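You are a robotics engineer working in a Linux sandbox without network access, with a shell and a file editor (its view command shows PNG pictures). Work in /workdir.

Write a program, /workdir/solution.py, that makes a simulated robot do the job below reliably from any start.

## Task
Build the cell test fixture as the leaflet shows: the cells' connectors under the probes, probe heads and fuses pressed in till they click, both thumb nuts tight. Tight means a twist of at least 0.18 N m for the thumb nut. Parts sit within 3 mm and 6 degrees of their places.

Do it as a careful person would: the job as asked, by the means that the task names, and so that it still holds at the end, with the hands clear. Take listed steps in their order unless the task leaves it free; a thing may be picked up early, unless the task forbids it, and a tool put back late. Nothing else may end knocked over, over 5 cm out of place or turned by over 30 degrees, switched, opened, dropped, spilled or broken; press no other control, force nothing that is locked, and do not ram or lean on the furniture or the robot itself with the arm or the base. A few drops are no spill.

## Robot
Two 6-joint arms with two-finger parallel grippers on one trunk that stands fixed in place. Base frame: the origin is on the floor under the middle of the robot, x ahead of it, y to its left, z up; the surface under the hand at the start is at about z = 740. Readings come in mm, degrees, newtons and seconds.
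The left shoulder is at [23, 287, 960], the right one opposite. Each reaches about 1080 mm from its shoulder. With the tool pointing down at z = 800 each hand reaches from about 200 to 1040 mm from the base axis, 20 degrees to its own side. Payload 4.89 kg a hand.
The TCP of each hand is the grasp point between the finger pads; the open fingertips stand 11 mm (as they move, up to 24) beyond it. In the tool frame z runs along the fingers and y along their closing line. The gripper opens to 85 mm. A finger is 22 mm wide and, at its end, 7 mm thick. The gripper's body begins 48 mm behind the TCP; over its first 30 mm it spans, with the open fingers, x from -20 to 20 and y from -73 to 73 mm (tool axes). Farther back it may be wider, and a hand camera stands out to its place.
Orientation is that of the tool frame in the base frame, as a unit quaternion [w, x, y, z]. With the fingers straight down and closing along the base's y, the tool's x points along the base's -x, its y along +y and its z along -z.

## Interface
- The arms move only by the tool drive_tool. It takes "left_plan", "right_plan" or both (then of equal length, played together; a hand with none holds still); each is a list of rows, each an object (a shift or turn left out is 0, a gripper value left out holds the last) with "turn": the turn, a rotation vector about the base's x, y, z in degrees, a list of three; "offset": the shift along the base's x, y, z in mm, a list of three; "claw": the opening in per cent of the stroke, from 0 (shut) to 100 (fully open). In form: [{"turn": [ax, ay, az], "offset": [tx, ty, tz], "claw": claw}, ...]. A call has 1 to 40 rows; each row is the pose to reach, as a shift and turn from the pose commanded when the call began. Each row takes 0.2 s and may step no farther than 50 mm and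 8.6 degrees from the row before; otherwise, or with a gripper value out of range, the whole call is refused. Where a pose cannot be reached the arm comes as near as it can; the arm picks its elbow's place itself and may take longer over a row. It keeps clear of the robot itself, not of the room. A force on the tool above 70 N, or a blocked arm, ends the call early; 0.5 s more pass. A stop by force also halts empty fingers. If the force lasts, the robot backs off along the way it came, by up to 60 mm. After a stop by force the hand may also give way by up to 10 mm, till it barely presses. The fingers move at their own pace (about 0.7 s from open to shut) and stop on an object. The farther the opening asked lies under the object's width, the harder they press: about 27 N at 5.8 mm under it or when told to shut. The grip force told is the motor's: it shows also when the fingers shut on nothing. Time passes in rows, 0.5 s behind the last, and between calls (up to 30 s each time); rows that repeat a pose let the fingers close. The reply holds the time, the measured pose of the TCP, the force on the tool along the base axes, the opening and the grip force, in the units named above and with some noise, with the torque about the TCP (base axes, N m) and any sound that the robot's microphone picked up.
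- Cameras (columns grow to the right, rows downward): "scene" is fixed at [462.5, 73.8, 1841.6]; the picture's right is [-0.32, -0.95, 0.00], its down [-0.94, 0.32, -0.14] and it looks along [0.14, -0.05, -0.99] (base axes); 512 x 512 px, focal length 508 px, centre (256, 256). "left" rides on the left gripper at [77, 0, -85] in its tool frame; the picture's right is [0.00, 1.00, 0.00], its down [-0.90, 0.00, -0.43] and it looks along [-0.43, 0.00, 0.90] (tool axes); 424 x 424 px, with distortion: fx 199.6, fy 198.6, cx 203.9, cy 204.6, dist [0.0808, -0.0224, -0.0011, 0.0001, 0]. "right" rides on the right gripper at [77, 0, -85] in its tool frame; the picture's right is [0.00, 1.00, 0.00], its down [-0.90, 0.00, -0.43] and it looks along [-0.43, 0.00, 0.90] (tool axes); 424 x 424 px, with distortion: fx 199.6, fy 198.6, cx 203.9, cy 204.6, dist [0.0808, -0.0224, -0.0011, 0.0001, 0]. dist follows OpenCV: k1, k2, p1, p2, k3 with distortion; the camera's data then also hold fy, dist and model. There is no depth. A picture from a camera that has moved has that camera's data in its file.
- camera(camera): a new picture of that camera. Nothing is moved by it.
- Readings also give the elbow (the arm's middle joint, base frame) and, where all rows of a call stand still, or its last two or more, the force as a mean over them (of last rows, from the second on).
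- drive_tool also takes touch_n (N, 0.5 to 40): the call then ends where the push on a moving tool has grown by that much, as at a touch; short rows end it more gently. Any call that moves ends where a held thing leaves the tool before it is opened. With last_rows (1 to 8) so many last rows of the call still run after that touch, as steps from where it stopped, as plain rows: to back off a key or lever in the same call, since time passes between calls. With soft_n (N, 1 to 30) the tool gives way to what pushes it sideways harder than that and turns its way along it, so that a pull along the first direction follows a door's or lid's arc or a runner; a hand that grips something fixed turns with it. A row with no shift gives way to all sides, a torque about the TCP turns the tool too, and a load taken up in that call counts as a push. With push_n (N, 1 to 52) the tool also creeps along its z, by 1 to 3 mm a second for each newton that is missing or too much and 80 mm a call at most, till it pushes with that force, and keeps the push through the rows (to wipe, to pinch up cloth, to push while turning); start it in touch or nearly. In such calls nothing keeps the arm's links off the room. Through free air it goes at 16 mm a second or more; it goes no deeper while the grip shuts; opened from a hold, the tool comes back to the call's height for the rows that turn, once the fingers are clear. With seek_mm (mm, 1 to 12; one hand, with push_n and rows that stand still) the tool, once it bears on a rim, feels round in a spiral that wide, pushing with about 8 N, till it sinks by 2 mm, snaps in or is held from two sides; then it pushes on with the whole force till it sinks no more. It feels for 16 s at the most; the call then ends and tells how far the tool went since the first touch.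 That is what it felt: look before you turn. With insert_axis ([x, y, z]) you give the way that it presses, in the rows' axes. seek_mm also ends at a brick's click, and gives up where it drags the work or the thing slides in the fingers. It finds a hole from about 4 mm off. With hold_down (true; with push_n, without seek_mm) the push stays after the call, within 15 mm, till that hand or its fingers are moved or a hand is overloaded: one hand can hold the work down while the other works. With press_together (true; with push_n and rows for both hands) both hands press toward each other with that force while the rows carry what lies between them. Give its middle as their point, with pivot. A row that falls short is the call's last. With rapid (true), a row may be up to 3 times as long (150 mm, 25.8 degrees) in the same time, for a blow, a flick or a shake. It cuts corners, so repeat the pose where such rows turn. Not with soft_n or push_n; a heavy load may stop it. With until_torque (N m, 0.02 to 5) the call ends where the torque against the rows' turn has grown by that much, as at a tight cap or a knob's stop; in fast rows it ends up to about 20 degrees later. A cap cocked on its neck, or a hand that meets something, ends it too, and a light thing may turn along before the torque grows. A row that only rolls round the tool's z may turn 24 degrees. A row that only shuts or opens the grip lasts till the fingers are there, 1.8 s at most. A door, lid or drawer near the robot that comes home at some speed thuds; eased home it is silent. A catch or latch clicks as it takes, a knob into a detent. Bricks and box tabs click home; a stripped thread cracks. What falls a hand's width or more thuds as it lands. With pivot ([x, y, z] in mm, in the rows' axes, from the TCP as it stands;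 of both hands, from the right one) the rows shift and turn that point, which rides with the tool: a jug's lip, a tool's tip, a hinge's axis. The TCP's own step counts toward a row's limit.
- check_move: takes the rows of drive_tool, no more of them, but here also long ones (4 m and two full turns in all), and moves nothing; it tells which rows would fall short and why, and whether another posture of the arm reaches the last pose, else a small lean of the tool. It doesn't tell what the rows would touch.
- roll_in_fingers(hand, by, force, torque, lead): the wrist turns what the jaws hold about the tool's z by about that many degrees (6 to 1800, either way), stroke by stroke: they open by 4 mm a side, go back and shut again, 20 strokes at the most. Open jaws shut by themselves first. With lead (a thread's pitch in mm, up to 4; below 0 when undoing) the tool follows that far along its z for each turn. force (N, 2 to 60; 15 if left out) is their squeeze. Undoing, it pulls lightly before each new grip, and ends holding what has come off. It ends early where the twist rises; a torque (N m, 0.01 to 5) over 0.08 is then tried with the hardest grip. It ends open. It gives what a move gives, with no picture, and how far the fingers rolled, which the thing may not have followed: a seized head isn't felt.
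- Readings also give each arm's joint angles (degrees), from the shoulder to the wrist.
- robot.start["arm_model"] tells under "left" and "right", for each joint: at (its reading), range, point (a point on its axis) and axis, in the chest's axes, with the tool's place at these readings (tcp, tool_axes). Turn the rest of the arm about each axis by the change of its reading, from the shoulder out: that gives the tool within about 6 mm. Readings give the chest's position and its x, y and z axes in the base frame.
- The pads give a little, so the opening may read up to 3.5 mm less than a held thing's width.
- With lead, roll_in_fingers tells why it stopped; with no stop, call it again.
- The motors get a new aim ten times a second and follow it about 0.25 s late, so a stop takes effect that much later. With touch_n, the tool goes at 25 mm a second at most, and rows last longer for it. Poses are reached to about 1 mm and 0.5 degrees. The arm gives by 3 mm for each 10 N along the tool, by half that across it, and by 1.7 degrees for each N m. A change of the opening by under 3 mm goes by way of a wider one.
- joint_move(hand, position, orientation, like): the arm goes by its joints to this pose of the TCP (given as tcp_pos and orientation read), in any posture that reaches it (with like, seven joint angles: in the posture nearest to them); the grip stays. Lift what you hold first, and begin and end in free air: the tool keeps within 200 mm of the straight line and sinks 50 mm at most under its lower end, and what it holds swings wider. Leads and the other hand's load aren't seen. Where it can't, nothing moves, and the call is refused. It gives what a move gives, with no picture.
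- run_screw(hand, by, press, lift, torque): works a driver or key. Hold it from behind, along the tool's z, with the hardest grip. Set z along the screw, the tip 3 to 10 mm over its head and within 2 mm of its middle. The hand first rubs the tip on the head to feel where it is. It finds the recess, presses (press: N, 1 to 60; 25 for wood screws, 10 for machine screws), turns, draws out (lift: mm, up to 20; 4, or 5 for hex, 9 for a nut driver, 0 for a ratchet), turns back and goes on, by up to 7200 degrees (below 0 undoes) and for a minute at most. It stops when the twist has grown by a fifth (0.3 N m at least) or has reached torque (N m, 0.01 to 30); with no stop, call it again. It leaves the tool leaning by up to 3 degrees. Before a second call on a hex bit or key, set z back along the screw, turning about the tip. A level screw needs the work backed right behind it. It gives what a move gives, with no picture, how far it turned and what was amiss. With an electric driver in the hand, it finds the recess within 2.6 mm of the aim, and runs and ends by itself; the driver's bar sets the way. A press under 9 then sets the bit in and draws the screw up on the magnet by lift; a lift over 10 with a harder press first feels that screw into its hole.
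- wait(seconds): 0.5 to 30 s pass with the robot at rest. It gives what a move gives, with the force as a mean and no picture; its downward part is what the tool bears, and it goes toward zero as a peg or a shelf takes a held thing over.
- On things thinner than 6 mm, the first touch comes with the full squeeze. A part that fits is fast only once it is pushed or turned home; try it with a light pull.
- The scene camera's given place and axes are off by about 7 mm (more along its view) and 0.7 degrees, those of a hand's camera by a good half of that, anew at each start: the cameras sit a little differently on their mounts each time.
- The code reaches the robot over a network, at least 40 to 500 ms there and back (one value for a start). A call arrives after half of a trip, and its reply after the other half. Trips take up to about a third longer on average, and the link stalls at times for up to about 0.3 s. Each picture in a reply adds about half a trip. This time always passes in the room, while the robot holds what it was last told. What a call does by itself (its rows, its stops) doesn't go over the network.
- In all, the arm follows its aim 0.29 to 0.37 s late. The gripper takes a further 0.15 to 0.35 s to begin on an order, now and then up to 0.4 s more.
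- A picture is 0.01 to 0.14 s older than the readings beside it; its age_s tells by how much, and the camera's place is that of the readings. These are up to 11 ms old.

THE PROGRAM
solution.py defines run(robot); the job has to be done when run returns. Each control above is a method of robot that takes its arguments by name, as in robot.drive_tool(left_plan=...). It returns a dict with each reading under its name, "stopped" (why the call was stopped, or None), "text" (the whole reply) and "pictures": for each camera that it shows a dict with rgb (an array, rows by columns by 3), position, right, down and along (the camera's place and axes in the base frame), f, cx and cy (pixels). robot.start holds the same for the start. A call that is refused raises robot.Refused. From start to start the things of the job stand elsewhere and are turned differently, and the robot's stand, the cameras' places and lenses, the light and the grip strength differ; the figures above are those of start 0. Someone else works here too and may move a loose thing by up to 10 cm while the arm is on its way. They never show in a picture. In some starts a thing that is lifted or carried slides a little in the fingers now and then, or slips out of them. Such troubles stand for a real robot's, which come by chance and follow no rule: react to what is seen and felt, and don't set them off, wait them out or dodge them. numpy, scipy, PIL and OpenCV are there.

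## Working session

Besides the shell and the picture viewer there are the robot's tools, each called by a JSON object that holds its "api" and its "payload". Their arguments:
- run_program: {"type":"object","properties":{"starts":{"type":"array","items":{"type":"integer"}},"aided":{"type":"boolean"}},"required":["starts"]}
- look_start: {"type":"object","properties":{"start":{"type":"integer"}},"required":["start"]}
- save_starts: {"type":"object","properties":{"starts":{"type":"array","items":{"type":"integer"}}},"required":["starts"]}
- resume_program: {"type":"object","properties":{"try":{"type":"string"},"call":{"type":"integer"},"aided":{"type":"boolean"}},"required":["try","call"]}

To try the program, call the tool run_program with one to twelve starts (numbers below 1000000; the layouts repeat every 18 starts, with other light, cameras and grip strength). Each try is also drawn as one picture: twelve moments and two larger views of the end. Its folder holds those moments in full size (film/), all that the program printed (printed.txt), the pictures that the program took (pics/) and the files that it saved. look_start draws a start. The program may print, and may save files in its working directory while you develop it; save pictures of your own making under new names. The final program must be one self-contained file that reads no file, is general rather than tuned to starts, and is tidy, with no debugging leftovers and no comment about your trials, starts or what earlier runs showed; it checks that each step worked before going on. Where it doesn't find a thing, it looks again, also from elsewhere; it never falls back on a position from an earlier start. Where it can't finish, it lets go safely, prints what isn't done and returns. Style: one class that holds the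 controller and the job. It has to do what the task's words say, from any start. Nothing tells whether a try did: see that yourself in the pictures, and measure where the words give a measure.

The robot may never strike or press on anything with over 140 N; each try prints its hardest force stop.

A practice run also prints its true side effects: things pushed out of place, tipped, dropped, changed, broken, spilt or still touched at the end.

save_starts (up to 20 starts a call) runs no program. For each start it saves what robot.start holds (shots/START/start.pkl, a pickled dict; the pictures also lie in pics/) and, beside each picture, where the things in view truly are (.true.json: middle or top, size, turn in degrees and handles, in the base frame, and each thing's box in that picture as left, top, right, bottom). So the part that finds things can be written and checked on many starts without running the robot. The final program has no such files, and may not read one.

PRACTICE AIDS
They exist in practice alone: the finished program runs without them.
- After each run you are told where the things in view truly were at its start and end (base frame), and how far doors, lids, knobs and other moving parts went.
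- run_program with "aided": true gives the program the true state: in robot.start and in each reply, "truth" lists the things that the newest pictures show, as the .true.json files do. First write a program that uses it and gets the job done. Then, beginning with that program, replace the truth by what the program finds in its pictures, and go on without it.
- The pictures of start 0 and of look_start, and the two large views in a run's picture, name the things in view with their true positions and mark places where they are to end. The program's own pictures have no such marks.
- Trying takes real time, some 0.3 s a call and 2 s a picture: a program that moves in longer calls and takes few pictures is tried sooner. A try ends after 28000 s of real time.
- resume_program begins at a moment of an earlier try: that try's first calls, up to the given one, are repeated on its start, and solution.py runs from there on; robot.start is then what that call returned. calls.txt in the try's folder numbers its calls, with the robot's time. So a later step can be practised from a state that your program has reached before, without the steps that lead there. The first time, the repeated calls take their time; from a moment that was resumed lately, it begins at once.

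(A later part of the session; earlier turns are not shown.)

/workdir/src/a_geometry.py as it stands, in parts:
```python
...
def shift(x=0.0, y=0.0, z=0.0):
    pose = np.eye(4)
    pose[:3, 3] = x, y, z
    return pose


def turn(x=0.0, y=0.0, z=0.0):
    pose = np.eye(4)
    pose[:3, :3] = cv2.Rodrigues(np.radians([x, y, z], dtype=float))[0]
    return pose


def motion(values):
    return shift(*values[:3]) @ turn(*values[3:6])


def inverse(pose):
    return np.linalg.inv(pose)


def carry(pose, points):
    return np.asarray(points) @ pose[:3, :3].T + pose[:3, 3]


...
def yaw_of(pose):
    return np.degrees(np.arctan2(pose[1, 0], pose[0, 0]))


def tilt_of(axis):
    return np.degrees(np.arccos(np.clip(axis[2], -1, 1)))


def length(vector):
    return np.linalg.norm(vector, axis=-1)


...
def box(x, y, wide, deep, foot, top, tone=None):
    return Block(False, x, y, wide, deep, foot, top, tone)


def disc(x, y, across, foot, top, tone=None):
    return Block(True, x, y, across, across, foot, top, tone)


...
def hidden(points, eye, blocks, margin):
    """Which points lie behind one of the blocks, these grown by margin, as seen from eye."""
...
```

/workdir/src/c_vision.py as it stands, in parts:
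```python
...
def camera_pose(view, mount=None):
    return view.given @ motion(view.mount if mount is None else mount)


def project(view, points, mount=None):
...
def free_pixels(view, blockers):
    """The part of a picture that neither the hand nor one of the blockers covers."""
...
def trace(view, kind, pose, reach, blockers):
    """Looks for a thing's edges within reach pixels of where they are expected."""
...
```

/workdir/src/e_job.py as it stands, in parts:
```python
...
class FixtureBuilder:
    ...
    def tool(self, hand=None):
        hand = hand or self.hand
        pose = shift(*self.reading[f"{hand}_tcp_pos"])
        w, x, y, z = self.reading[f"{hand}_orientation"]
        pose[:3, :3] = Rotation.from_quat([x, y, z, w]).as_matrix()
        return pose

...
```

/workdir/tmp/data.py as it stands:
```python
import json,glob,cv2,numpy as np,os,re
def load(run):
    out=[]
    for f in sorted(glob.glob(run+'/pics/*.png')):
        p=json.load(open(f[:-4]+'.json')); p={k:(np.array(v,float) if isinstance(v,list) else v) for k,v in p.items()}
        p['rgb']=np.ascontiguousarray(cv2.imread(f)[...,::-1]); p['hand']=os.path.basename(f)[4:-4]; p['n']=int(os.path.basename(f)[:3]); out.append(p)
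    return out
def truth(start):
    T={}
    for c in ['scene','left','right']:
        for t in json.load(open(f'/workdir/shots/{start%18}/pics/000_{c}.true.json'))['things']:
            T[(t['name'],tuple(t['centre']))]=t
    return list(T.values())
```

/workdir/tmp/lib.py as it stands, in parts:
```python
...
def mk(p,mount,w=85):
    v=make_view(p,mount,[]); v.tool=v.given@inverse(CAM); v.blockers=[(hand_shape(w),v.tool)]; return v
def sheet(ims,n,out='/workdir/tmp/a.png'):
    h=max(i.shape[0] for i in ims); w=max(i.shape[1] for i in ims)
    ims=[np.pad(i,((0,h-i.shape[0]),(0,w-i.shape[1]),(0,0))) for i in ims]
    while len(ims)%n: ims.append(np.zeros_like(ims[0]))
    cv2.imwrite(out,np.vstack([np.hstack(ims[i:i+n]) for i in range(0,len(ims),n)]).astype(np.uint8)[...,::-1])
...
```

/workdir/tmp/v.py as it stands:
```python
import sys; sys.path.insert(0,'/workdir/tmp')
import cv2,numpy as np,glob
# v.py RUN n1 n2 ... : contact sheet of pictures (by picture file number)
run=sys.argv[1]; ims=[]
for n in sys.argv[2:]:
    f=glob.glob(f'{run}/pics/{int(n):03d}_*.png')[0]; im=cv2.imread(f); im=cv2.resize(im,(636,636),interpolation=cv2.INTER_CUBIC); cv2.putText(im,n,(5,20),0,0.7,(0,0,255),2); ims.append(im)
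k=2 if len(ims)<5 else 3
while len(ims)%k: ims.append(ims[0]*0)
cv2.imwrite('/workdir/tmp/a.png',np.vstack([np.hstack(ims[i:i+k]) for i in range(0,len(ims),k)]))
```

View /workdir/tmp/a.png

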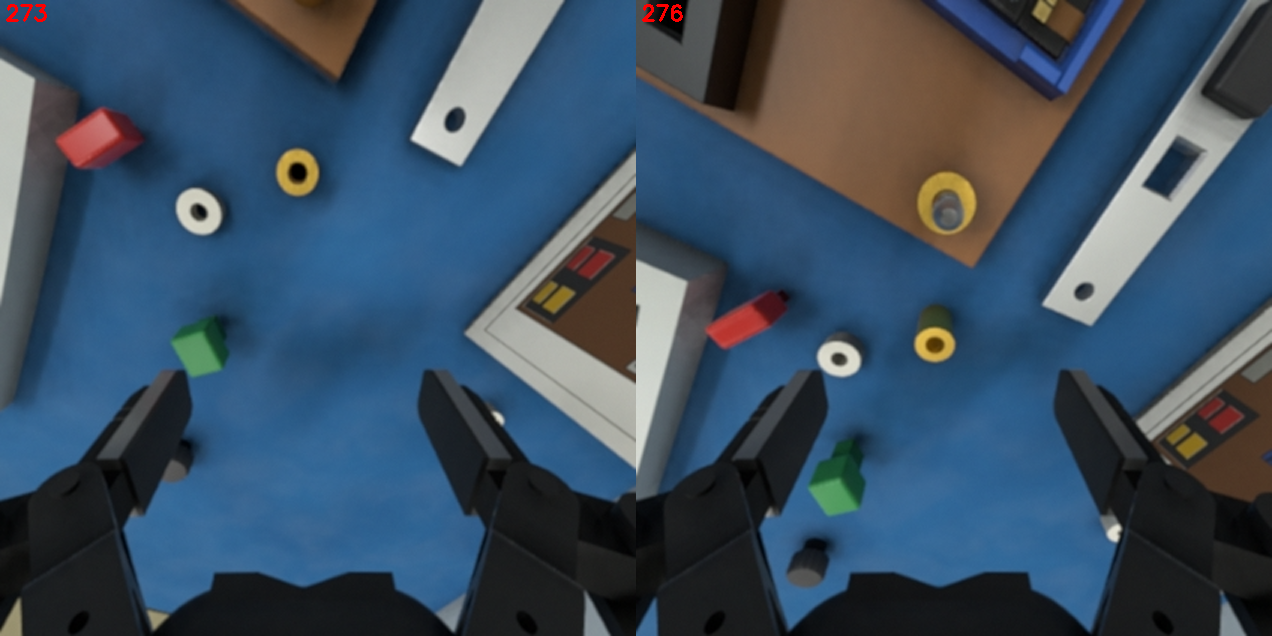

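```bash
cd /workdir && cat tmp/meas.py; cat tmp/m_parts.py | head -60; grep -nE "cell|CAL" runs/010_start3/log.txt | cut -c1-200
```

```text
import sys,pickle; sys.path[:0]=['tmp','src']
from a_geometry import *
from data import *
def finger_blocks(w):
    return [box(0,s*(w/2+9),24,20,-25,26,'') for s in(1,-1)]+[box(0,s*(w/2+16),42,44,-80,-10,'') for s in(1,-1)]+[box(0,0,70,80,-140,-45,'')]
def mk(p,mount):
    v=make_view(p,mount)
    tool=v.given@inverse(np.array([[0,-.9031,-.4295,77],[1,0,0,0],[0,-.4295,.9031,-85],[0,0,0,1.]]))
    v.blockers=[(finger_blocks(85),tool)]; return v
def draw(view,tr,pose,z=4,pad=8):
    uv=project(view,carry(pose,tr.points)); lo=np.maximum(uv.min(0)-pad,0).astype(int); hi=(uv.max(0)+pad).astype(int)
    im=cv2.resize(view.rgb[lo[1]:hi[1],lo[0]:hi[0]].astype(np.uint8),None,fx=z,fy=z,interpolation=cv2.INTER_CUBIC)
    for a,b in zip(uv,tr.pixels):
        cv2.circle(im,tuple(((b-lo+.5)*z-.5).round().astype(int).tolist()),1,(255,0,0),-1)
        cv2.circle(im,tuple(((a-lo+.5)*z-.5).round().astype(int).tolist()),1,(0,255,0),-1)
    return im
def sheet(ims,n,out):
    h=max(i.shape[0] for i in ims); w=max(i.shape[1] for i in ims)
    ims=[np.pad(i,((0,h-i.shape[0]),(0,w-i.shape[1]),(0,0))) for i in ims]
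    while len(ims)%n: ims.append(np.zeros_like(ims[0]))
    cv2.imwrite(out,np.vstack([np.hstack(ims[i:i+n]) for i in range(0,len(ims),n)])[...,::-1])
def measure(groups,make,par,free,fitmount=False,sides=False,reaches=(4,3,2,2,1.5,1.5),mp=None,sym=False):
    """groups: list of dict(views,pose=[x,y,yaw],z,mount). returns par"""
    par=dict(par)
    def P(g,q): return shift(q[0],q[1],g['z'])@turn(z=q[2])
    for it,reach in enumerate(reaches):
        fr=free if it>0 else []
        B=make(**par); TR=[]
        for g in groups:
            for v in g['views']:
                t=trace(v,B,P(g,g['pose']),reach,sides)
                eye=carry(inverse(P(g,g['pose'])),camera_pose(v)[:3,3]); st=max(1.0,2*length(eye)/v.focal[0])
                allp=edges(B,eye,st,sides)[0]
                from scipy.spatial import cKDTree
                idx=cKDTree(allp).query(t.points)[1]; D=[]
                for k in fr:
                    for e in (1e-4,-1e-4):
                        q=edges(make(**{**par,k:par[k]+e}),eye,st,sides)[0]
                        if len(q)==len(allp): break
                    D.append((q-allp)[idx]/e)
                TR.append((g,t,t.points.copy(),np.array(D).reshape(len(fr),len(idx),3)))
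        n=len(fr); ng=len(groups); m=9 if fitmount else 3
        def res(x):
            r=[]
            for g,t,p0,D in TR:
                i=[id(a) for a in groups].index(id(g)); q=x[n+m*i:n+m*i+m]
                t.points=p0+np.tensordot(x[:n],D,1)
                r.append(misses(t,P(g,g['pose']+q[:3]),g['mount']+q[3:] if fitmount else None)*t.weights)
            return np.concatenate(r+[x*.02])
        r=least_squares(res,np.zeros(n+m*ng),loss='cauchy',f_scale=reach/6,max_nfev=12)
        res(r.x)
        for k,d in zip(fr,r.x): par[k]+=d
        for i,g in enumerate(groups):
            q=r.x[n+m*i:n+m*i+m]; g['pose']=g['pose']+q[:3]
            if fitmount: g['mount']+=q[3:]
    print({k:round(float(v),2) for k,v in par.items()},'med',np.median(abs(r.fun)).round(3))
    for g in groups: print('  pose',g['pose'].round(2),'mount',g['mount'].round(2))
    return par,[(t,P(g,g['pose'])) for g,t,_,_ in TR]
from meas import *
M=pickle.load(open('tmp/mounts.pkl','rb'))
L=pickle.load(open('runs/004_start4/log.pkl','rb')); m=M[4]
def G(idx,pose,z=740,m=m): return [dict(views=[mk(L[i],m) for i in idx],pose=np.array(pose,float),z=z,mount=m)]
ims=[]
def nest(W,D,h,fl,t,ll,hy,hd,hx):
    return [box(0,0,W,D,0,fl,'')]+[box(0,s*(D-t)/2,W,t,fl,h,'') for s in(1,-1)]+[box(a*(W-t)/2,s*(D-ll)/2,t,ll,fl,h,'') for a in(1,-1) for s in(1,-1)]+[disc(hx,s*hy,hd,fl,fl,'') for s in(1,-1)]
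par=dict(W=48,D=99,h=14,fl=8,t=4,ll=18,hy=30,hd=6.5,hx=0)
par,T=measure(G([9,10,11,7,8],(624,315,72)),nest,par,list(par),reaches=(3,2,2,1.5,1.5)); ims+=[draw(T[1][0].view,*T[1])]
par.update(W=49,D=69,hy=15)
par,T=measure(G([1],(643,457,113)),nest,par,[],reaches=(3,2,2,1.5,1.5)); 
S=[p for p in load('runs/008_start23') if p['hand']=='left'][1:9]
g=[dict(views=[mk(p,M[23]) for p in S],pose=np.array([782,391.5,22]),z=740,mount=M[23])]
par,T=measure(g,nest,par,list(par),reaches=(3,2,2,1.5,1.5)); T.sort(key=lambda t:-len(t[0].points)); ims+=[draw(T[0][0].view,*T[0])]
def cell(W,D,h,lx,ly,lw,ld,gx,gy,gw):
    return [box(0,0,W,D,0,h,''),box(lx,ly,lw,ld,h,h,''),box(gx,gy,gw,gw,h,h,'')]
par=dict(W=88,D=37,h=5,lx=15,ly=9,lw=21,ld=14,gx=34,gy=-13,gw=6)
par,T=measure(G([15,16,17],(762,481,1),754),cell,par,list(par),reaches=(3,3,2,2,1.5,1.5)); ims+=[draw(T[0][0].view,*T[0])]
par.update(W=58,D=38,lx=0,gx=19)
par,T=measure(G([18,19,20],(764,395,1),754),cell,par,list(par),reaches=(3,3,2,2,1.5,1.5)); ims+=[draw(T[0][0].view,*T[0])]
def bar(W,D,h,kw,kd,kh,h1,h2,hd,w1,w2,ww,wd,wy):
    return [box(0,0,W,D,0,h,''),box(0,0,kw,kd,h,kh,''),disc(h1,0,hd,h,h,''),disc(h2,0,hd,h,h,''),box(w1,wy,ww,wd,h,h,''),box(w2,wy,ww,wd,h,h,'')]
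par=dict(W=208,D=28,h=10,kw=22,kd=22,kh=18,h1=-90,h2=90,hd=9,w1=-33,w2=33,ww=18,wd=14,wy=0)
par,T=measure(G([21,22,23,24,3,5,6,1,2],(821,75,-89)),bar,par,list(par),reaches=(3,3,2,2,1.5,1.5)); ims+=[draw(T[4][0].view,*T[4],z=3)]
sheet(ims,5,'tmp/a.png')
30:    search cell rest span 640 0.76 (763.4,413.4,740.0 y79.2 t0.0)
33:    search long cell span 25 0.52 (769.9,454.1,754.0 y-9.3 t0.0)
34:    search short cell span 25 0.64 (753.8,368.6,754.0 y-9.6 t0.0)
48:  CAL left level 740.00 mount 0.91,-1.08,6.42,0.24,0.01,-0.12
63:  CAL right level 740.10 mount 6.12,2.93,7.18,0.12,0.36,0.01
163:== long cell at #141 t=346.3
171:    search long cell span 20 0.62 (768.4,453.6,754.0 y-9.3 t0.0)
172:    fit long cell v[149] (770.0,453.4,750.9 y-9.9 t0.0) sup 0.81 d(tool) -1.60,0.05,3.07 rot 0.0,0.0,0.6 err 2.0,-0.6,-2.6 yaw 0.1 tilt 0
173:    fit long cell v[146, 149] (770.2,453.2,750.6 y-9.9 t0.0) sup 0.74 d(tool) -0.16,-0.19,0.29 rot 0.0,0.0,0.0 err 2.2,-0.8,-2.9 yaw 0.1 tilt 0
181:    HOLD long cell v[156] (771.9,451.7,796.4 y-9.7 t1.0) sup 0.77 d(tool) -0.42,-0.35,-0.14 rot 0.0,1.2,-0.1 err 3.0,-0.3,-3.1 yaw 0.3 tilt 1
185:    HOLD long cell v[160] (662.1,185.6,794.9 y0.5 t0.1) sup 0.77 d(tool) 0.20,-0.16,-0.01 rot 0.0,-0.1,-0.2 err 2.1,-0.4,-3.6 yaw 0.5 tilt 1
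189:    HOLD long cell v[162] (662.3,184.1,779.3 y0.0 t0.1) sup 0.77 d(tool) 0.05,0.13,-0.06 rot 0.0,-0.0,0.0 err 2.3,0.1,-3.2 yaw 0.0 tilt 1
202:== short cell at #173 t=423.8
208:    search short cell span 20 0.57 (752.3,369.1,754.0 y-9.6 t0.0)
209:    fit short cell v[179] (754.9,368.7,750.4 y-10.0 t0.0) sup 0.76 d(tool) -2.65,0.02,3.63 rot -0.0,0.0,0.5 err 1.9,-0.3,-3.1 yaw -0.0 tilt 0
210:    fit short cell v[176, 179] (753.7,368.7,751.0 y-9.9 t0.0) sup 0.72 d(tool) 1.23,-0.19,-0.58 rot 0.0,-0.0,-0.2 err 0.7,-0.3,-2.5 yaw 0.1 tilt 0
218:    HOLD short cell v[186] (753.8,368.4,796.7 y-9.2 t1.8) sup 0.71 d(tool) -1.73,-0.14,0.07 rot -0.0,1.9,-0.7 err 2.9,-0.6,-2.8 yaw 0.8 tilt 0
222:    HOLD short cell v[190] (677.1,118.5,794.1 y0.6 t0.5) sup 0.79 d(tool) 0.45,-0.15,0.14 rot 0.0,0.6,-0.1 err 2.1,-0.5,-3.4 yaw 0.6 tilt 2
226:    HOLD short cell v[192] (677.3,116.7,779.6 y0.4 t0.2) sup 0.74 d(tool) 0.30,0.12,0.02 rot 0.0,0.0,-0.2 err 2.3,-0.3,-2.9 yaw 1.4 tilt 3
```

```bash
cd /workdir && python3 tmp/v.py runs/010_start3 176 179 186 194 209 226
```

```text
(no output)
```

View /workdir/tmp/a.png

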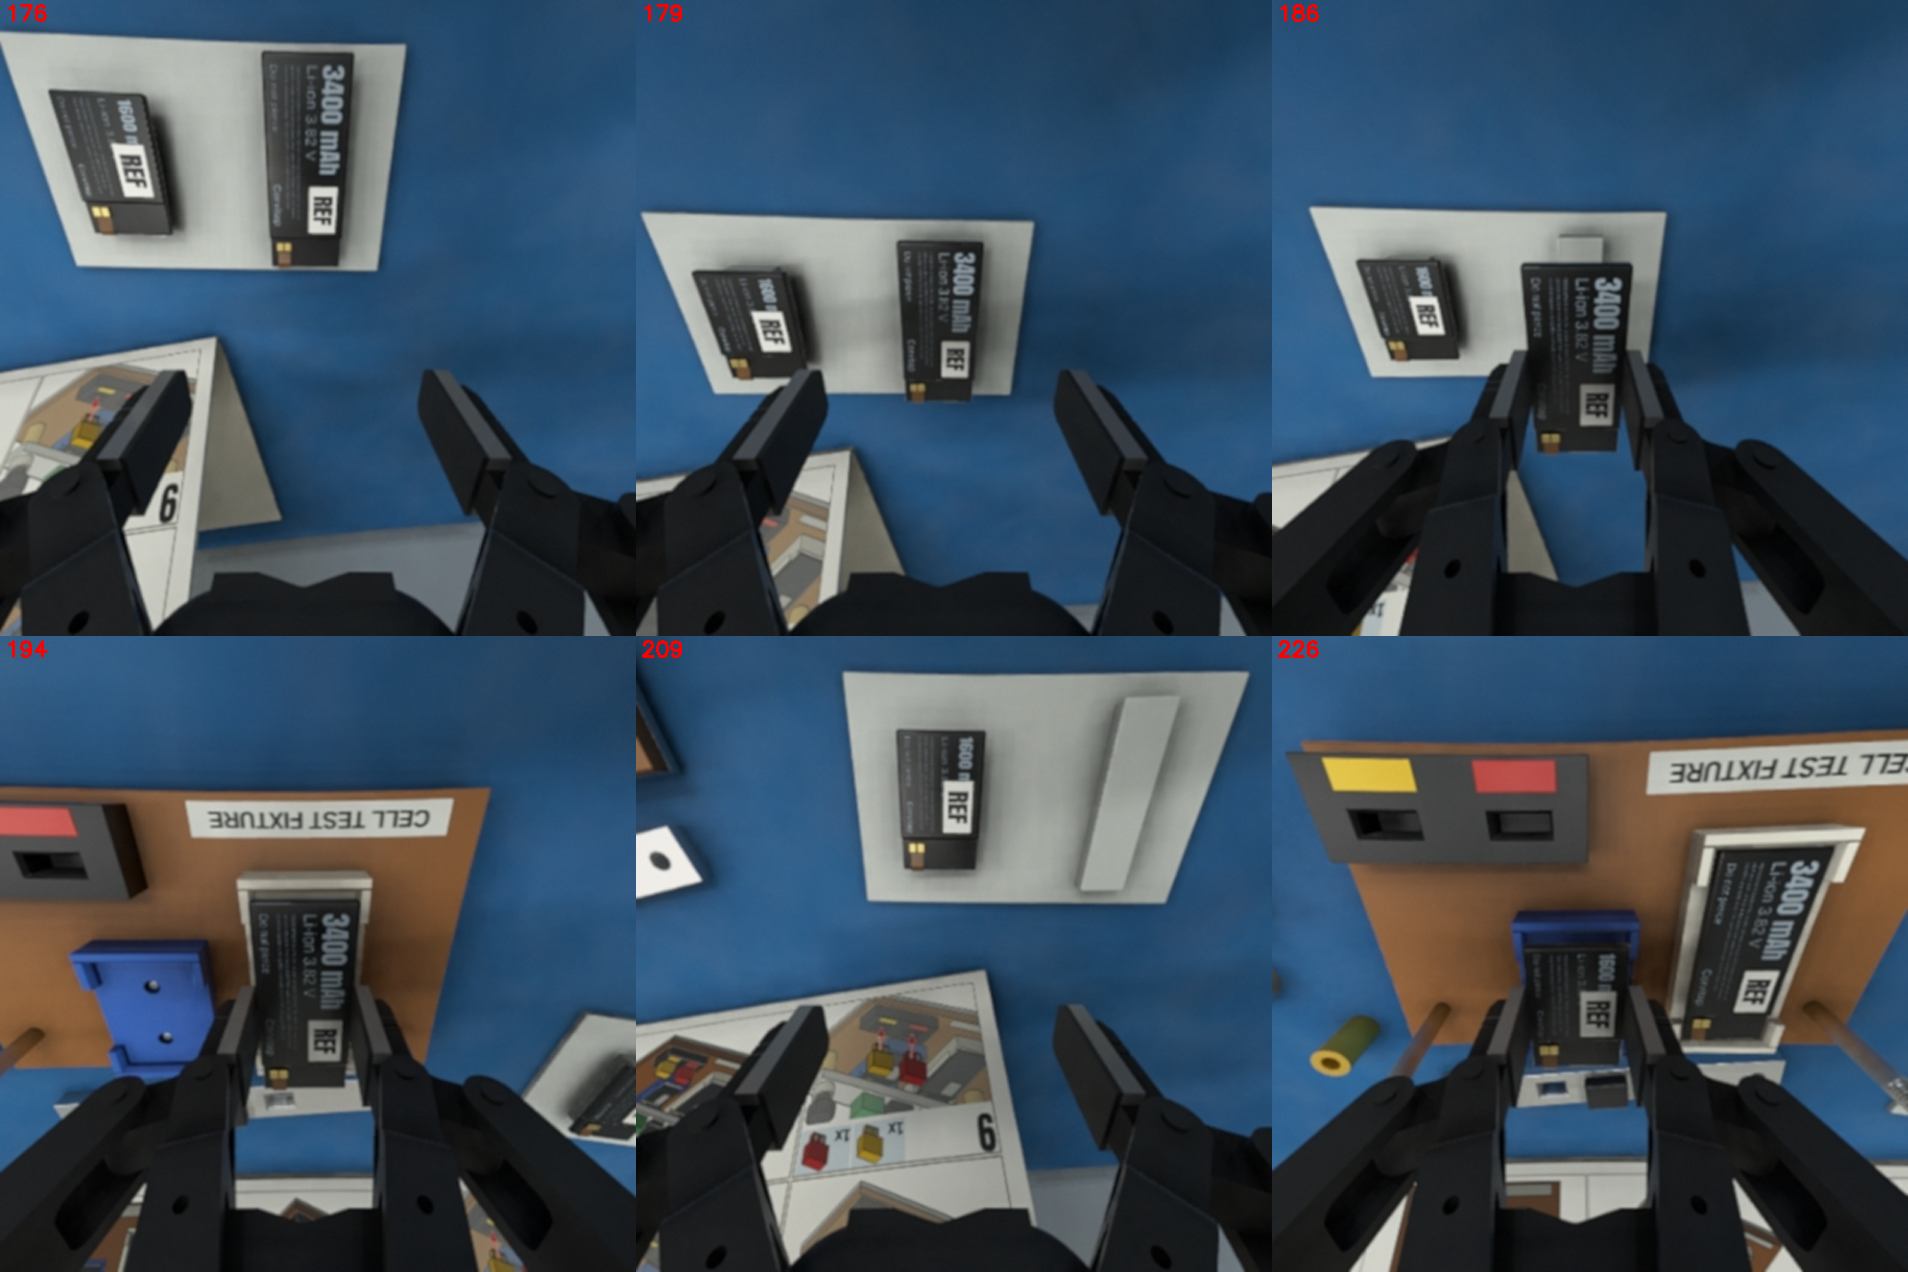

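```bash
cd /workdir && cat > tmp/meas.py <<'E'
from lib import *
from scipy.spatial import cKDTree
from scipy.optimize import least_squares
def dense(view,kind,pose):
    eye=camera_pose(view)[:3,3]; oe=carry(inverse(pose),eye)
    pts,ways=(outline_edges if kind.by_outline else top_edges)(kind.blocks,oe,0.5)
    ok=~hidden(pts,oe,kind.blocks,-0.05); pts,ways=pts[ok],ways[ok]
    px=project(view,carry(pose,pts)); al=project(view,carry(pose,pts+.1*ways))-px
    al/=np.maximum(length(al),1e-9)[:,None]
    return px,al[:,::-1]*[1,-1]
def K(blocks,outline=True): return SimpleNamespace(blocks=blocks,by_outline=outline,height=max(b.top for b in blocks))
def measure(groups,make,par,free,reaches=(4,3,2,2,1.5),dof=(0,1,5)):
    """groups: dict(views,pose,blockers=[]); poses free along dof"""
    par=dict(par)
    for it,reach in enumerate(reaches):
        fr=free if it else []
        kind=make(**par); TR=[(i,trace(v,kind,g['pose'],reach,g.get('blockers',[]))) for i,g in enumerate(groups) for v in g['views']]
        TR=[(i,t) for i,t in TR if len(t.points)>3]
        n=len(fr); m=len(dof)
        def pose(x,i):
            q=np.zeros(6); q[list(dof)]=x[n+m*i:n+m*i+m]; return groups[i]['pose']@motion(q)
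        def res(x):
            k=make(**{**par,**{a:par[a]+d for a,d in zip(fr,x)}}); r=[]
            for i,t in TR:
                px,no=dense(t.view,k,pose(x,i))
                f=lambda n_:4*np.c_[n_[:,0]**2,n_[:,0]*n_[:,1]*1.4,n_[:,1]**2]
                j=cKDTree(np.c_[px,f(no)]).query(np.c_[project(t.view,carry(groups[i]['pose'],t.points)),f(t.normals)])[1]
                r.append(((px[j]-t.pixels)*no[j]).sum(1)*np.sign((no[j]*t.normals).sum(1))*t.weights)
            return np.concatenate(r+[x*.05])
        x=np.zeros(n+m*len(groups))
        for _ in range(2):
            r=res(x); J=np.array([(res(x+e)-r)/.03 for e in .03*np.eye(len(x))]).T; J=np.clip(J,-5,5)
            w=1/(1+(4*r/reach)**2); x=x-np.linalg.solve((J.T*w)@J+.3*np.eye(len(x)),(J.T*w)@r)
        r=res(x)
        for k,d in zip(fr,x): par[k]+=d
        for i,g in enumerate(groups): g['pose']=pose(x,i)
    print({k:round(float(v),2) for k,v in par.items()},'med',np.median(abs(r)).round(3),len(r))
    for g in groups: print('  pose',g['pose'][:3,3].round(2),round(yaw_of(g['pose']),1))
    return par
def overlay(view,kind,pose,size=300):
    px,_=dense(view,kind,pose); c=(px.max(0)+px.min(0))/2; h=(px.max(0)-px.min(0)).max()/2+6; z=size/2/h
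    M=np.array([[z,0,size/2-z*c[0]],[0,z,size/2-z*c[1]]]); im=cv2.warpAffine(np.clip(view.rgb*1.25,0,255).astype(np.uint8),M,(size,size),flags=cv2.INTER_CUBIC)
    for p in px[::2]: cv2.circle(im,tuple((p@M[:,:2].T+M[:,2]).round().astype(int).tolist()),0,(255,0,255),-1)
    return im
def views010(nums):
    P={p['n']:p for p in load('/workdir/runs/010_start3')}
    Mo={'left':np.array([0.91,-1.08,6.42,0.24,0.01,-0.12]),'right':np.array([6.12,2.93,7.18,0.12,0.36,0.01])}
    return [mk(P[n],Mo[P[n]['hand']]) for n in nums]
E
cat > tmp/m1.py <<'E'
from meas import *
M=pickle.load(open('/workdir/tmp/mounts.pkl','rb'))
L=pickle.load(open('/workdir/runs/004_start4/log.pkl','rb')); m=M[4]; print(m)
def cell(L,W,h,fl,fw,fh,lx,ly,lw,ld,gx,gy,gw,gd):
    return K([box(-fl/2,0,L-fl,W,0,h),box((L-fl)/2,0,fl,fw,0,fh),box(L/2-lx,ly,lw,ld,h,h),box(L/2-gx,gy,gw,gd,fh,fh)])
par=dict(L=88,W=37,h=5,fl=14,fw=34,fh=3,lx=28.8,ly=8,lw=21.4,ld=13.5,gx=10,gy=-11,gw=7,gd=7)
G=[dict(views=views010([176,179]),pose=shift(768,454,754)@turn(z=-10)),dict(views=[mk(L[i],m) for i in(15,16,17)],pose=shift(762,481,754)@turn(z=1))]
p=measure(G,cell,par,list(par)); ims=[overlay(v,cell(**p),g['pose'],380) for g in G for v in g['views']]
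par=dict(p,L=58,W=38)
G=[dict(views=views010([176,179,209,212]),pose=shift(753,369,754)@turn(z=-10)),dict(views=[mk(L[i],m) for i in(18,19,20)],pose=shift(764,395,754)@turn(z=1))]
p=measure(G,cell,par,list(par)); ims+=[overlay(v,cell(**p),g['pose'],380) for g in G for v in g['views']]
sheet(ims,4)
E
cd tmp && time python3 m1.py
```

```text
[-1.01100646 -5.56345014 -1.24527285 -0.01315355  0.20093206 -0.09326023]
{'L': 88.13, 'W': 36.46, 'h': 2.44, 'fl': 14.63, 'fw': 35.38, 'fh': 1.09, 'lx': 28.18, 'ly': 8.07, 'lw': 21.45, 'ld': 13.81, 'gx': 10.01, 'gy': -11.42, 'gw': 4.24, 'gd': 7.71} med 0.217 1033
  pose [768.97 453.35 754.  ] -10.1
  pose [761.91 480.59 754.  ] 1.1
{'L': 57.45, 'W': 37.77, 'h': 3.06, 'fl': 14.69, 'fw': 36.33, 'fh': 1.23, 'lx': 28.4, 'ly': 8.06, 'lw': 21.47, 'ld': 13.53, 'gx': 10.31, 'gy': -11.47, 'gw': 4.1, 'gd': 7.52} med 0.291 1096
  pose [753.72 368.53 754.  ] -9.8
  pose [764.05 394.7  754.  ] 1.3
real	0m11.419s
user	0m10.946s
sys	0m0.525s
```

View /workdir/tmp/a.png

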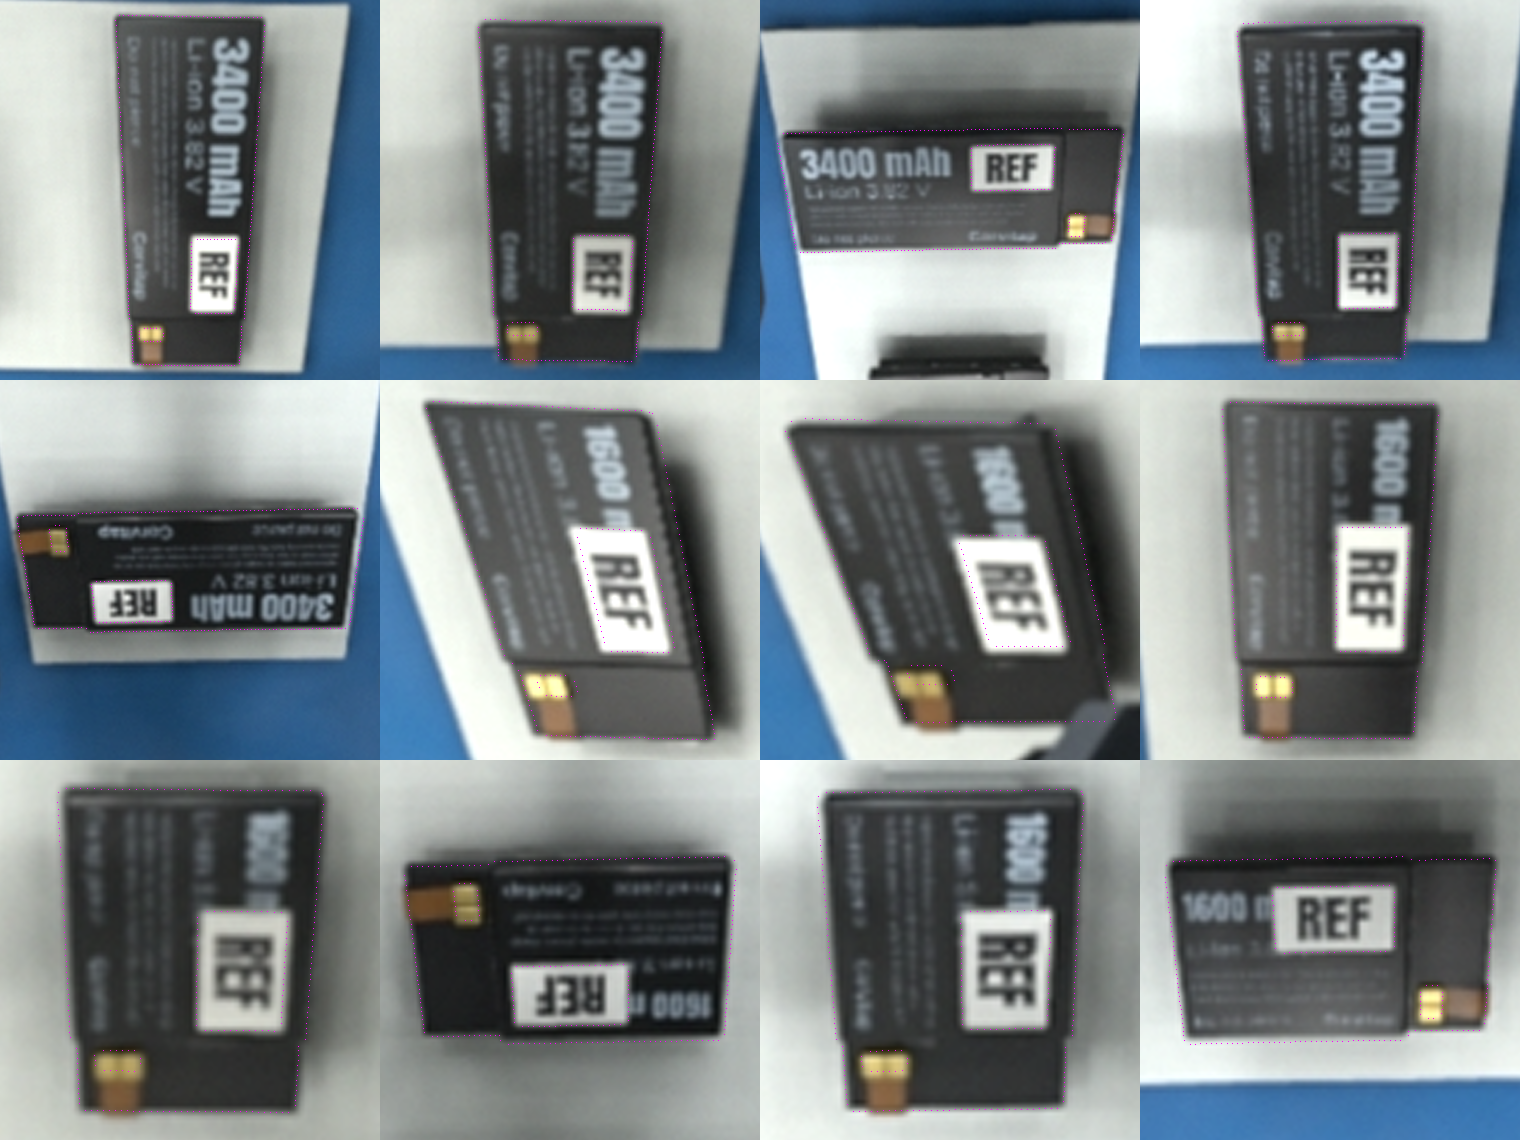

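```bash
cd /workdir/tmp && cat > m2.py <<'E'
from meas import *
M=pickle.load(open('/workdir/tmp/mounts.pkl','rb'))
L=pickle.load(open('/workdir/runs/004_start4/log.pkl','rb')); m=M[4].copy()
L7=pickle.load(open('/workdir/runs/007_start4/log.pkl','rb'))
print(len(L),len(L7),L[0].keys())
T=truth(4)
for t in T: print(t['name'],t['centre'],t['yaw'])
for name,LL in (('4',L),('7',L7)):
  for i,p in enumerate(LL):
    v=mk(p,m); 
    near=[(round(length(np.array(t['centre'])-v.given[:3,3])),t['name'][:10]) for t in T if (np.abs(project(v,np.array(t['centre']))-[204,180])<150).all()]
    print(name,i,p.get('hand'),v.tool[:3,3].round(),round(tilt_of(-v.tool[:3,2])),sorted(near)[:3])
E
python3 m2.py
```

```text
36 18 dict_keys(['position', 'right', 'down', 'along', 'f', 'cx', 'cy', 'fy', 'dist', 'model', 'age_s', 'rgb', 'tag', 'hand', 'read'])
fixture base [703.0, 140.0, 776.0] -90.0
long cell nest [625.0, 314.0, 747.0] 72.0
long reference cell [763.0, 480.0, 756.0] 1.0
short cell nest [644.0, 456.0, 747.0] 113.0
short reference cell [765.0, 394.0, 756.0] 1.0
probe bar [822.0, 74.0, 749.0] -89.0
spacer sleeve [603.0, 21.0, 753.0] -148.0
clamp bush [797.0, -275.0, 745.0] 64.0
spacer sleeve [544.0, -61.0, 753.0] 119.0
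clamp bush [715.0, -190.0, 745.0] 164.0
thumb nut [712.0, -56.0, 750.0] 74.0
probe head [696.0, -136.0, 759.0] -23.0
thumb nut [742.0, -317.0, 750.0] 133.0
probe head [582.0, -288.0, 759.0] -63.0
red fuse plug [894.0, -117.0, 755.0] 73.0
yellow fuse plug [819.0, -251.0, 755.0] 115.0
4 0 left [703. 141. 899.] 0 [(222, 'fixture ba'), (261, 'spacer sle'), (313, 'probe bar')]
4 1 left [703. 142. 898.] 0 [(220, 'fixture ba'), (250, 'spacer sle'), (268, 'probe bar')]
4 2 left [703. 143. 900.] 0 [(223, 'fixture ba'), (306, 'probe bar'), (316, 'spacer sle')]
4 3 left [692.  78. 848.] 0 [(158, 'fixture ba'), (239, 'probe bar'), (241, 'spacer sle')]
4 4 left [688.  82. 850.] 0 [(192, 'spacer sle'), (193, 'fixture ba'), (252, 'thumb nut')]
4 5 left [688.  82. 849.] 0 [(201, 'spacer sle'), (209, 'fixture ba'), (239, 'probe bar')]
4 6 left [690. 200. 847.] 0 [(157, 'fixture ba'), (274, 'long cell ')]
4 7 left [690. 203. 852.] 0 [(195, 'fixture ba'), (220, 'long cell '), (309, 'probe bar')]
4 8 left [690. 201. 850.] 1 [(201, 'long cell '), (211, 'fixture ba'), (306, 'probe bar')]
4 9 left [627. 316. 799.] 1 [(158, 'long cell ')]
4 10 left [622. 313. 799.] 0 [(159, 'long cell '), (257, 'short refe')]
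4 11 left [624. 315. 799.] 0 [(157, 'long cell ')]
4 12 left [646. 457. 798.] 0 [(156, 'short cell')]
4 13 left [642. 459. 800.] 1 [(158, 'short cell'), (237, 'short refe')]
4 14 left [642. 456. 799.] 1 [(157, 'short cell'), (238, 'short refe')]
4 15 left [764. 482. 799.] 1 [(151, 'long refer'), (209, 'short refe'), (210, 'short cell')]
4 16 left [762. 480. 800.] 1 [(150, 'long refer'), (174, 'short refe')]
4 17 left [762. 481. 798.] 1 [(127, 'short refe'), (148, 'long refer')]
4 18 left [763. 395. 798.] 0 [(148, 'short refe'), (206, 'long refer'), (227, 'short cell')]
4 19 left [766. 395. 800.] 0 [(150, 'short refe'), (172, 'long refer')]
4 20 left [764. 395. 799.] 0 [(128, 'long refer'), (150, 'short refe')]
4 21 left [810.  74. 876.] 0 [(199, 'fixture ba'), (231, 'probe bar'), (249, 'thumb nut')]
4 22 left [821.  74. 841.] 0 [(169, 'fixture ba'), (194, 'probe bar')]
4 23 left [813. 136. 850.] 1 [(162, 'fixture ba'), (214, 'probe bar')]
4 24 left [810.  17. 847.] 0 [(197, 'thumb nut'), (211, 'probe bar'), (274, 'red fuse p')]
4 25 right [ 586. -287.  807.] 0 [(153, 'probe head'), (258, 'thumb nut')]
4 26 right [ 582. -285.  810.] 1 [(156, 'probe head'), (271, 'thumb nut')]
4 27 right [ 581. -288.  810.] 1 [(156, 'probe head')]
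4 28 right [ 743. -316.  801.] 1 [(156, 'thumb nut'), (200, 'clamp bush'), (218, 'yellow fus')]
4 29 right [ 742. -317.  799.] 0 [(154, 'thumb nut'), (169, 'clamp bush'), (173, 'yellow fus')]
4 30 right [ 796. -274.  802.] 0 [(149, 'clamp bush'), (152, 'yellow fus'), (162, 'clamp bush')]
4 31 right [ 797. -275.  798.] 1 [(136, 'thumb nut'), (157, 'clamp bush'), (167, 'yellow fus')]
4 32 right [ 820. -250.  811.] 0 [(150, 'thumb nut'), (158, 'clamp bush'), (160, 'yellow fus')]
4 33 right [ 818. -251.  809.] 0 [(159, 'yellow fus'), (165, 'clamp bush'), (177, 'clamp bush')]
4 34 right [545. -60. 812.] 0 [(164, 'spacer sle'), (174, 'spacer sle')]
4 35 right [545. -60. 809.] 1 [(161, 'spacer sle'), (226, 'spacer sle'), (261, 'thumb nut')]
7 0 left [ 587.   47. 1008.] 0 [(354, 'spacer sle'), (359, 'spacer sle'), (383, 'fixture ba')]
7 1 right [ 501.  -29. 1030.] 75 [(466, 'fixture ba'), (560, 'long cell '), (677, 'short refe')]
7 2 left [ 587.   47. 1008.] 0 [(354, 'spacer sle'), (359, 'spacer sle'), (383, 'fixture ba')]
7 3 right [ 500.  -28. 1030.] 75 [(516, 'long cell '), (628, 'short refe'), (646, 'short cell')]
7 4 left [ 587.   48. 1008.] 0 [(354, 'spacer sle'), (359, 'spacer sle'), (383, 'fixture ba')]
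7 5 right [ 500.  -29. 1031.] 75 [(467, 'fixture ba'), (562, 'long cell '), (679, 'short refe')]
7 6 left [ 587.   48. 1008.] 0 [(354, 'spacer sle'), (359, 'spacer sle'), (383, 'fixture ba')]
7 7 right [ 499.  -29. 1032.] 75 [(517, 'long cell '), (629, 'short refe'), (648, 'short cell')]
7 8 left [ 587.   48. 1008.] 0 [(354, 'spacer sle'), (359, 'spacer sle'), (383, 'fixture ba')]
7 9 right [ 500.  -28. 1032.] 75 [(467, 'fixture ba'), (561, 'long cell '), (678, 'short refe')]
7 10 left [ 587.   47. 1008.] 0 [(354, 'spacer sle'), (359, 'spacer sle'), (383, 'fixture ba')]
7 11 right [ 500.  -28. 1031.] 75 [(515, 'long cell '), (627, 'short refe'), (646, 'short cell')]
7 12 left [ 587.   47. 1008.] 0 [(354, 'spacer sle'), (359, 'spacer sle'), (383, 'fixture ba')]
7 13 right [ 501.  -27. 1031.] 75 [(466, 'fixture ba'), (559, 'long cell '), (677, 'short refe')]
7 14 left [ 587.   47. 1008.] 0 [(354, 'spacer sle'), (359, 'spacer sle'), (383, 'fixture ba')]
7 15 right [ 500.  -29. 1031.] 75 [(517, 'long cell '), (629, 'short refe'), (647, 'short cell')]
7 16 left [765. 256. 860.] 35 []
7 17 left [739. 151. 850.] 35 [(125, 'fixture ba'), (244, 'probe bar')]
```

```bash
cd /workdir/tmp && cat > m2.py <<'E'
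from meas import *
P=load('/workdir/runs/010_start3'); nums=[p['n'] for p in P if p['hand']!='scene' and p['n']>0]
V=views010(nums)
for v,n in zip(V,nums): v.n=n
T=truth(3)
def groups(name,maxd=290,upto=999):
    G=[]
    for t in T:
        if t['name']!=name: continue
        c=np.array(t['centre']); vs=[]
        for v in V:
            px=project(v,c); d=length(c-v.given[:3,3])
            if d<maxd and 25<px[0]<400 and 20<px[1]<400 and free_pixels(v,[])[int(px[1])-12:int(px[1])+12,int(px[0])-12:int(px[0])+12].min()>0 and v.n<upto: vs.append((d,v))
        vs=[v for d,v in sorted(vs,key=lambda a:a[0])][:6]
        print(name,c,[v.n for v in vs])
        if len(vs)>1: G.append(dict(views=vs,pose=shift(c[0],c[1],740)@turn(z=t['yaw'])))
    return G
ims=[]
def show(G,k): 
    for g in G: ims.extend(overlay(v,k,g['pose'],190) for v in g['views'][:5])
def head(W,D,c0,H,sw,sd,s0): return K([box(0,0,W,D,c0,H),box(0,0,sw,sd,s0,c0)])
par=dict(W=26,D=20,c0=22,H=38,sw=17.5,sd=12,s0=5); G=groups('probe head'); p=measure(G,head,par,list(par)); show(G,head(**p))
def fuse(W,D,c0,H,sw,sd): return K([box(0,0,W,D,c0,H),box(0,0,sw,sd,0,c0)])
par=dict(W=26,D=12,c0=12,H=30,sw=20,sd=8); G=groups('red fuse plug')+groups('yellow fuse plug'); p=measure(G,fuse,par,list(par)); show(G,fuse(**p))
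def nut(W,c0,H,sw): return K([disc(0,0,W,c0,H),disc(0,0,sw,0,c0)])
par=dict(W=28,c0=9,H=21,sw=17); G=groups('thumb nut'); p=measure(G,nut,par,list(par),dof=(0,1)); show(G,nut(**p))
def bush(W,H,b): return K([disc(0,0,W,0,H),disc(0,0,b,H,H)])
par=dict(W=22,H=10,b=8.6); G=groups('clamp bush'); p=measure(G,bush,par,list(par),dof=(0,1)); show(G,bush(**p))
par=dict(W=18,H=26,b=8.6); G=groups('spacer sleeve',upto=300); G=[g for g in G if g['pose'][1,3]>-100]; p=measure(G,bush,par,list(par),dof=(0,1)); show(G,bush(**p))
sheet(ims,8)
E
python3 m2.py
```

```text
probe head [477.  44. 759.] [131]
probe head [ 719. -112.  759.] [242, 250, 239, 273, 276, 82]
{'W': 25.31, 'D': 18.37, 'c0': 22.14, 'H': 37.35, 'sw': 15.59, 'sd': 12.06, 's0': 7.19} med 0.143 351
  pose [ 719.85 -112.56  740.  ] -42.8
red fuse plug [645. -39. 755.] [276, 273, 256, 82, 253, 84]
yellow fuse plug [ 580. -283.  755.] [89]
{'W': 25.04, 'D': 11.48, 'c0': 12.08, 'H': 29.34, 'sw': 19.46, 'sd': 5.3} med 0.195 260
  pose [645.92 -40.36 740.  ] 57.8
thumb nut [ 738. -229.  750.] [242, 250, 239, 86, 82]
thumb nut [ 455. -166.  750.] [86, 84]
{'W': 27.44, 'c0': 10.96, 'H': 19.04, 'sw': 17.75} med 0.191 334
  pose [ 739.35 -229.83  740.  ] -29.0
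  pose [ 456.31 -168.01  740.  ] 160.0
clamp bush [687. -50. 745.] [273, 242, 250, 256, 82, 253]
clamp bush [918. -86. 745.] []
{'W': 22.13, 'H': 9.81, 'b': 8.67} med 0.427 323
  pose [687.38 -50.68 740.  ] 170.0
spacer sleeve [ 765. -163.  753.] [242, 239, 250, 273, 82, 276]
spacer sleeve [722.  -8. 753.] [276, 273, 256, 163, 226, 253]
{'W': 17.93, 'H': 26.05, 'b': 8.51} med 0.2 347
  pose [723.34  -8.57 740.  ] -170.0
```

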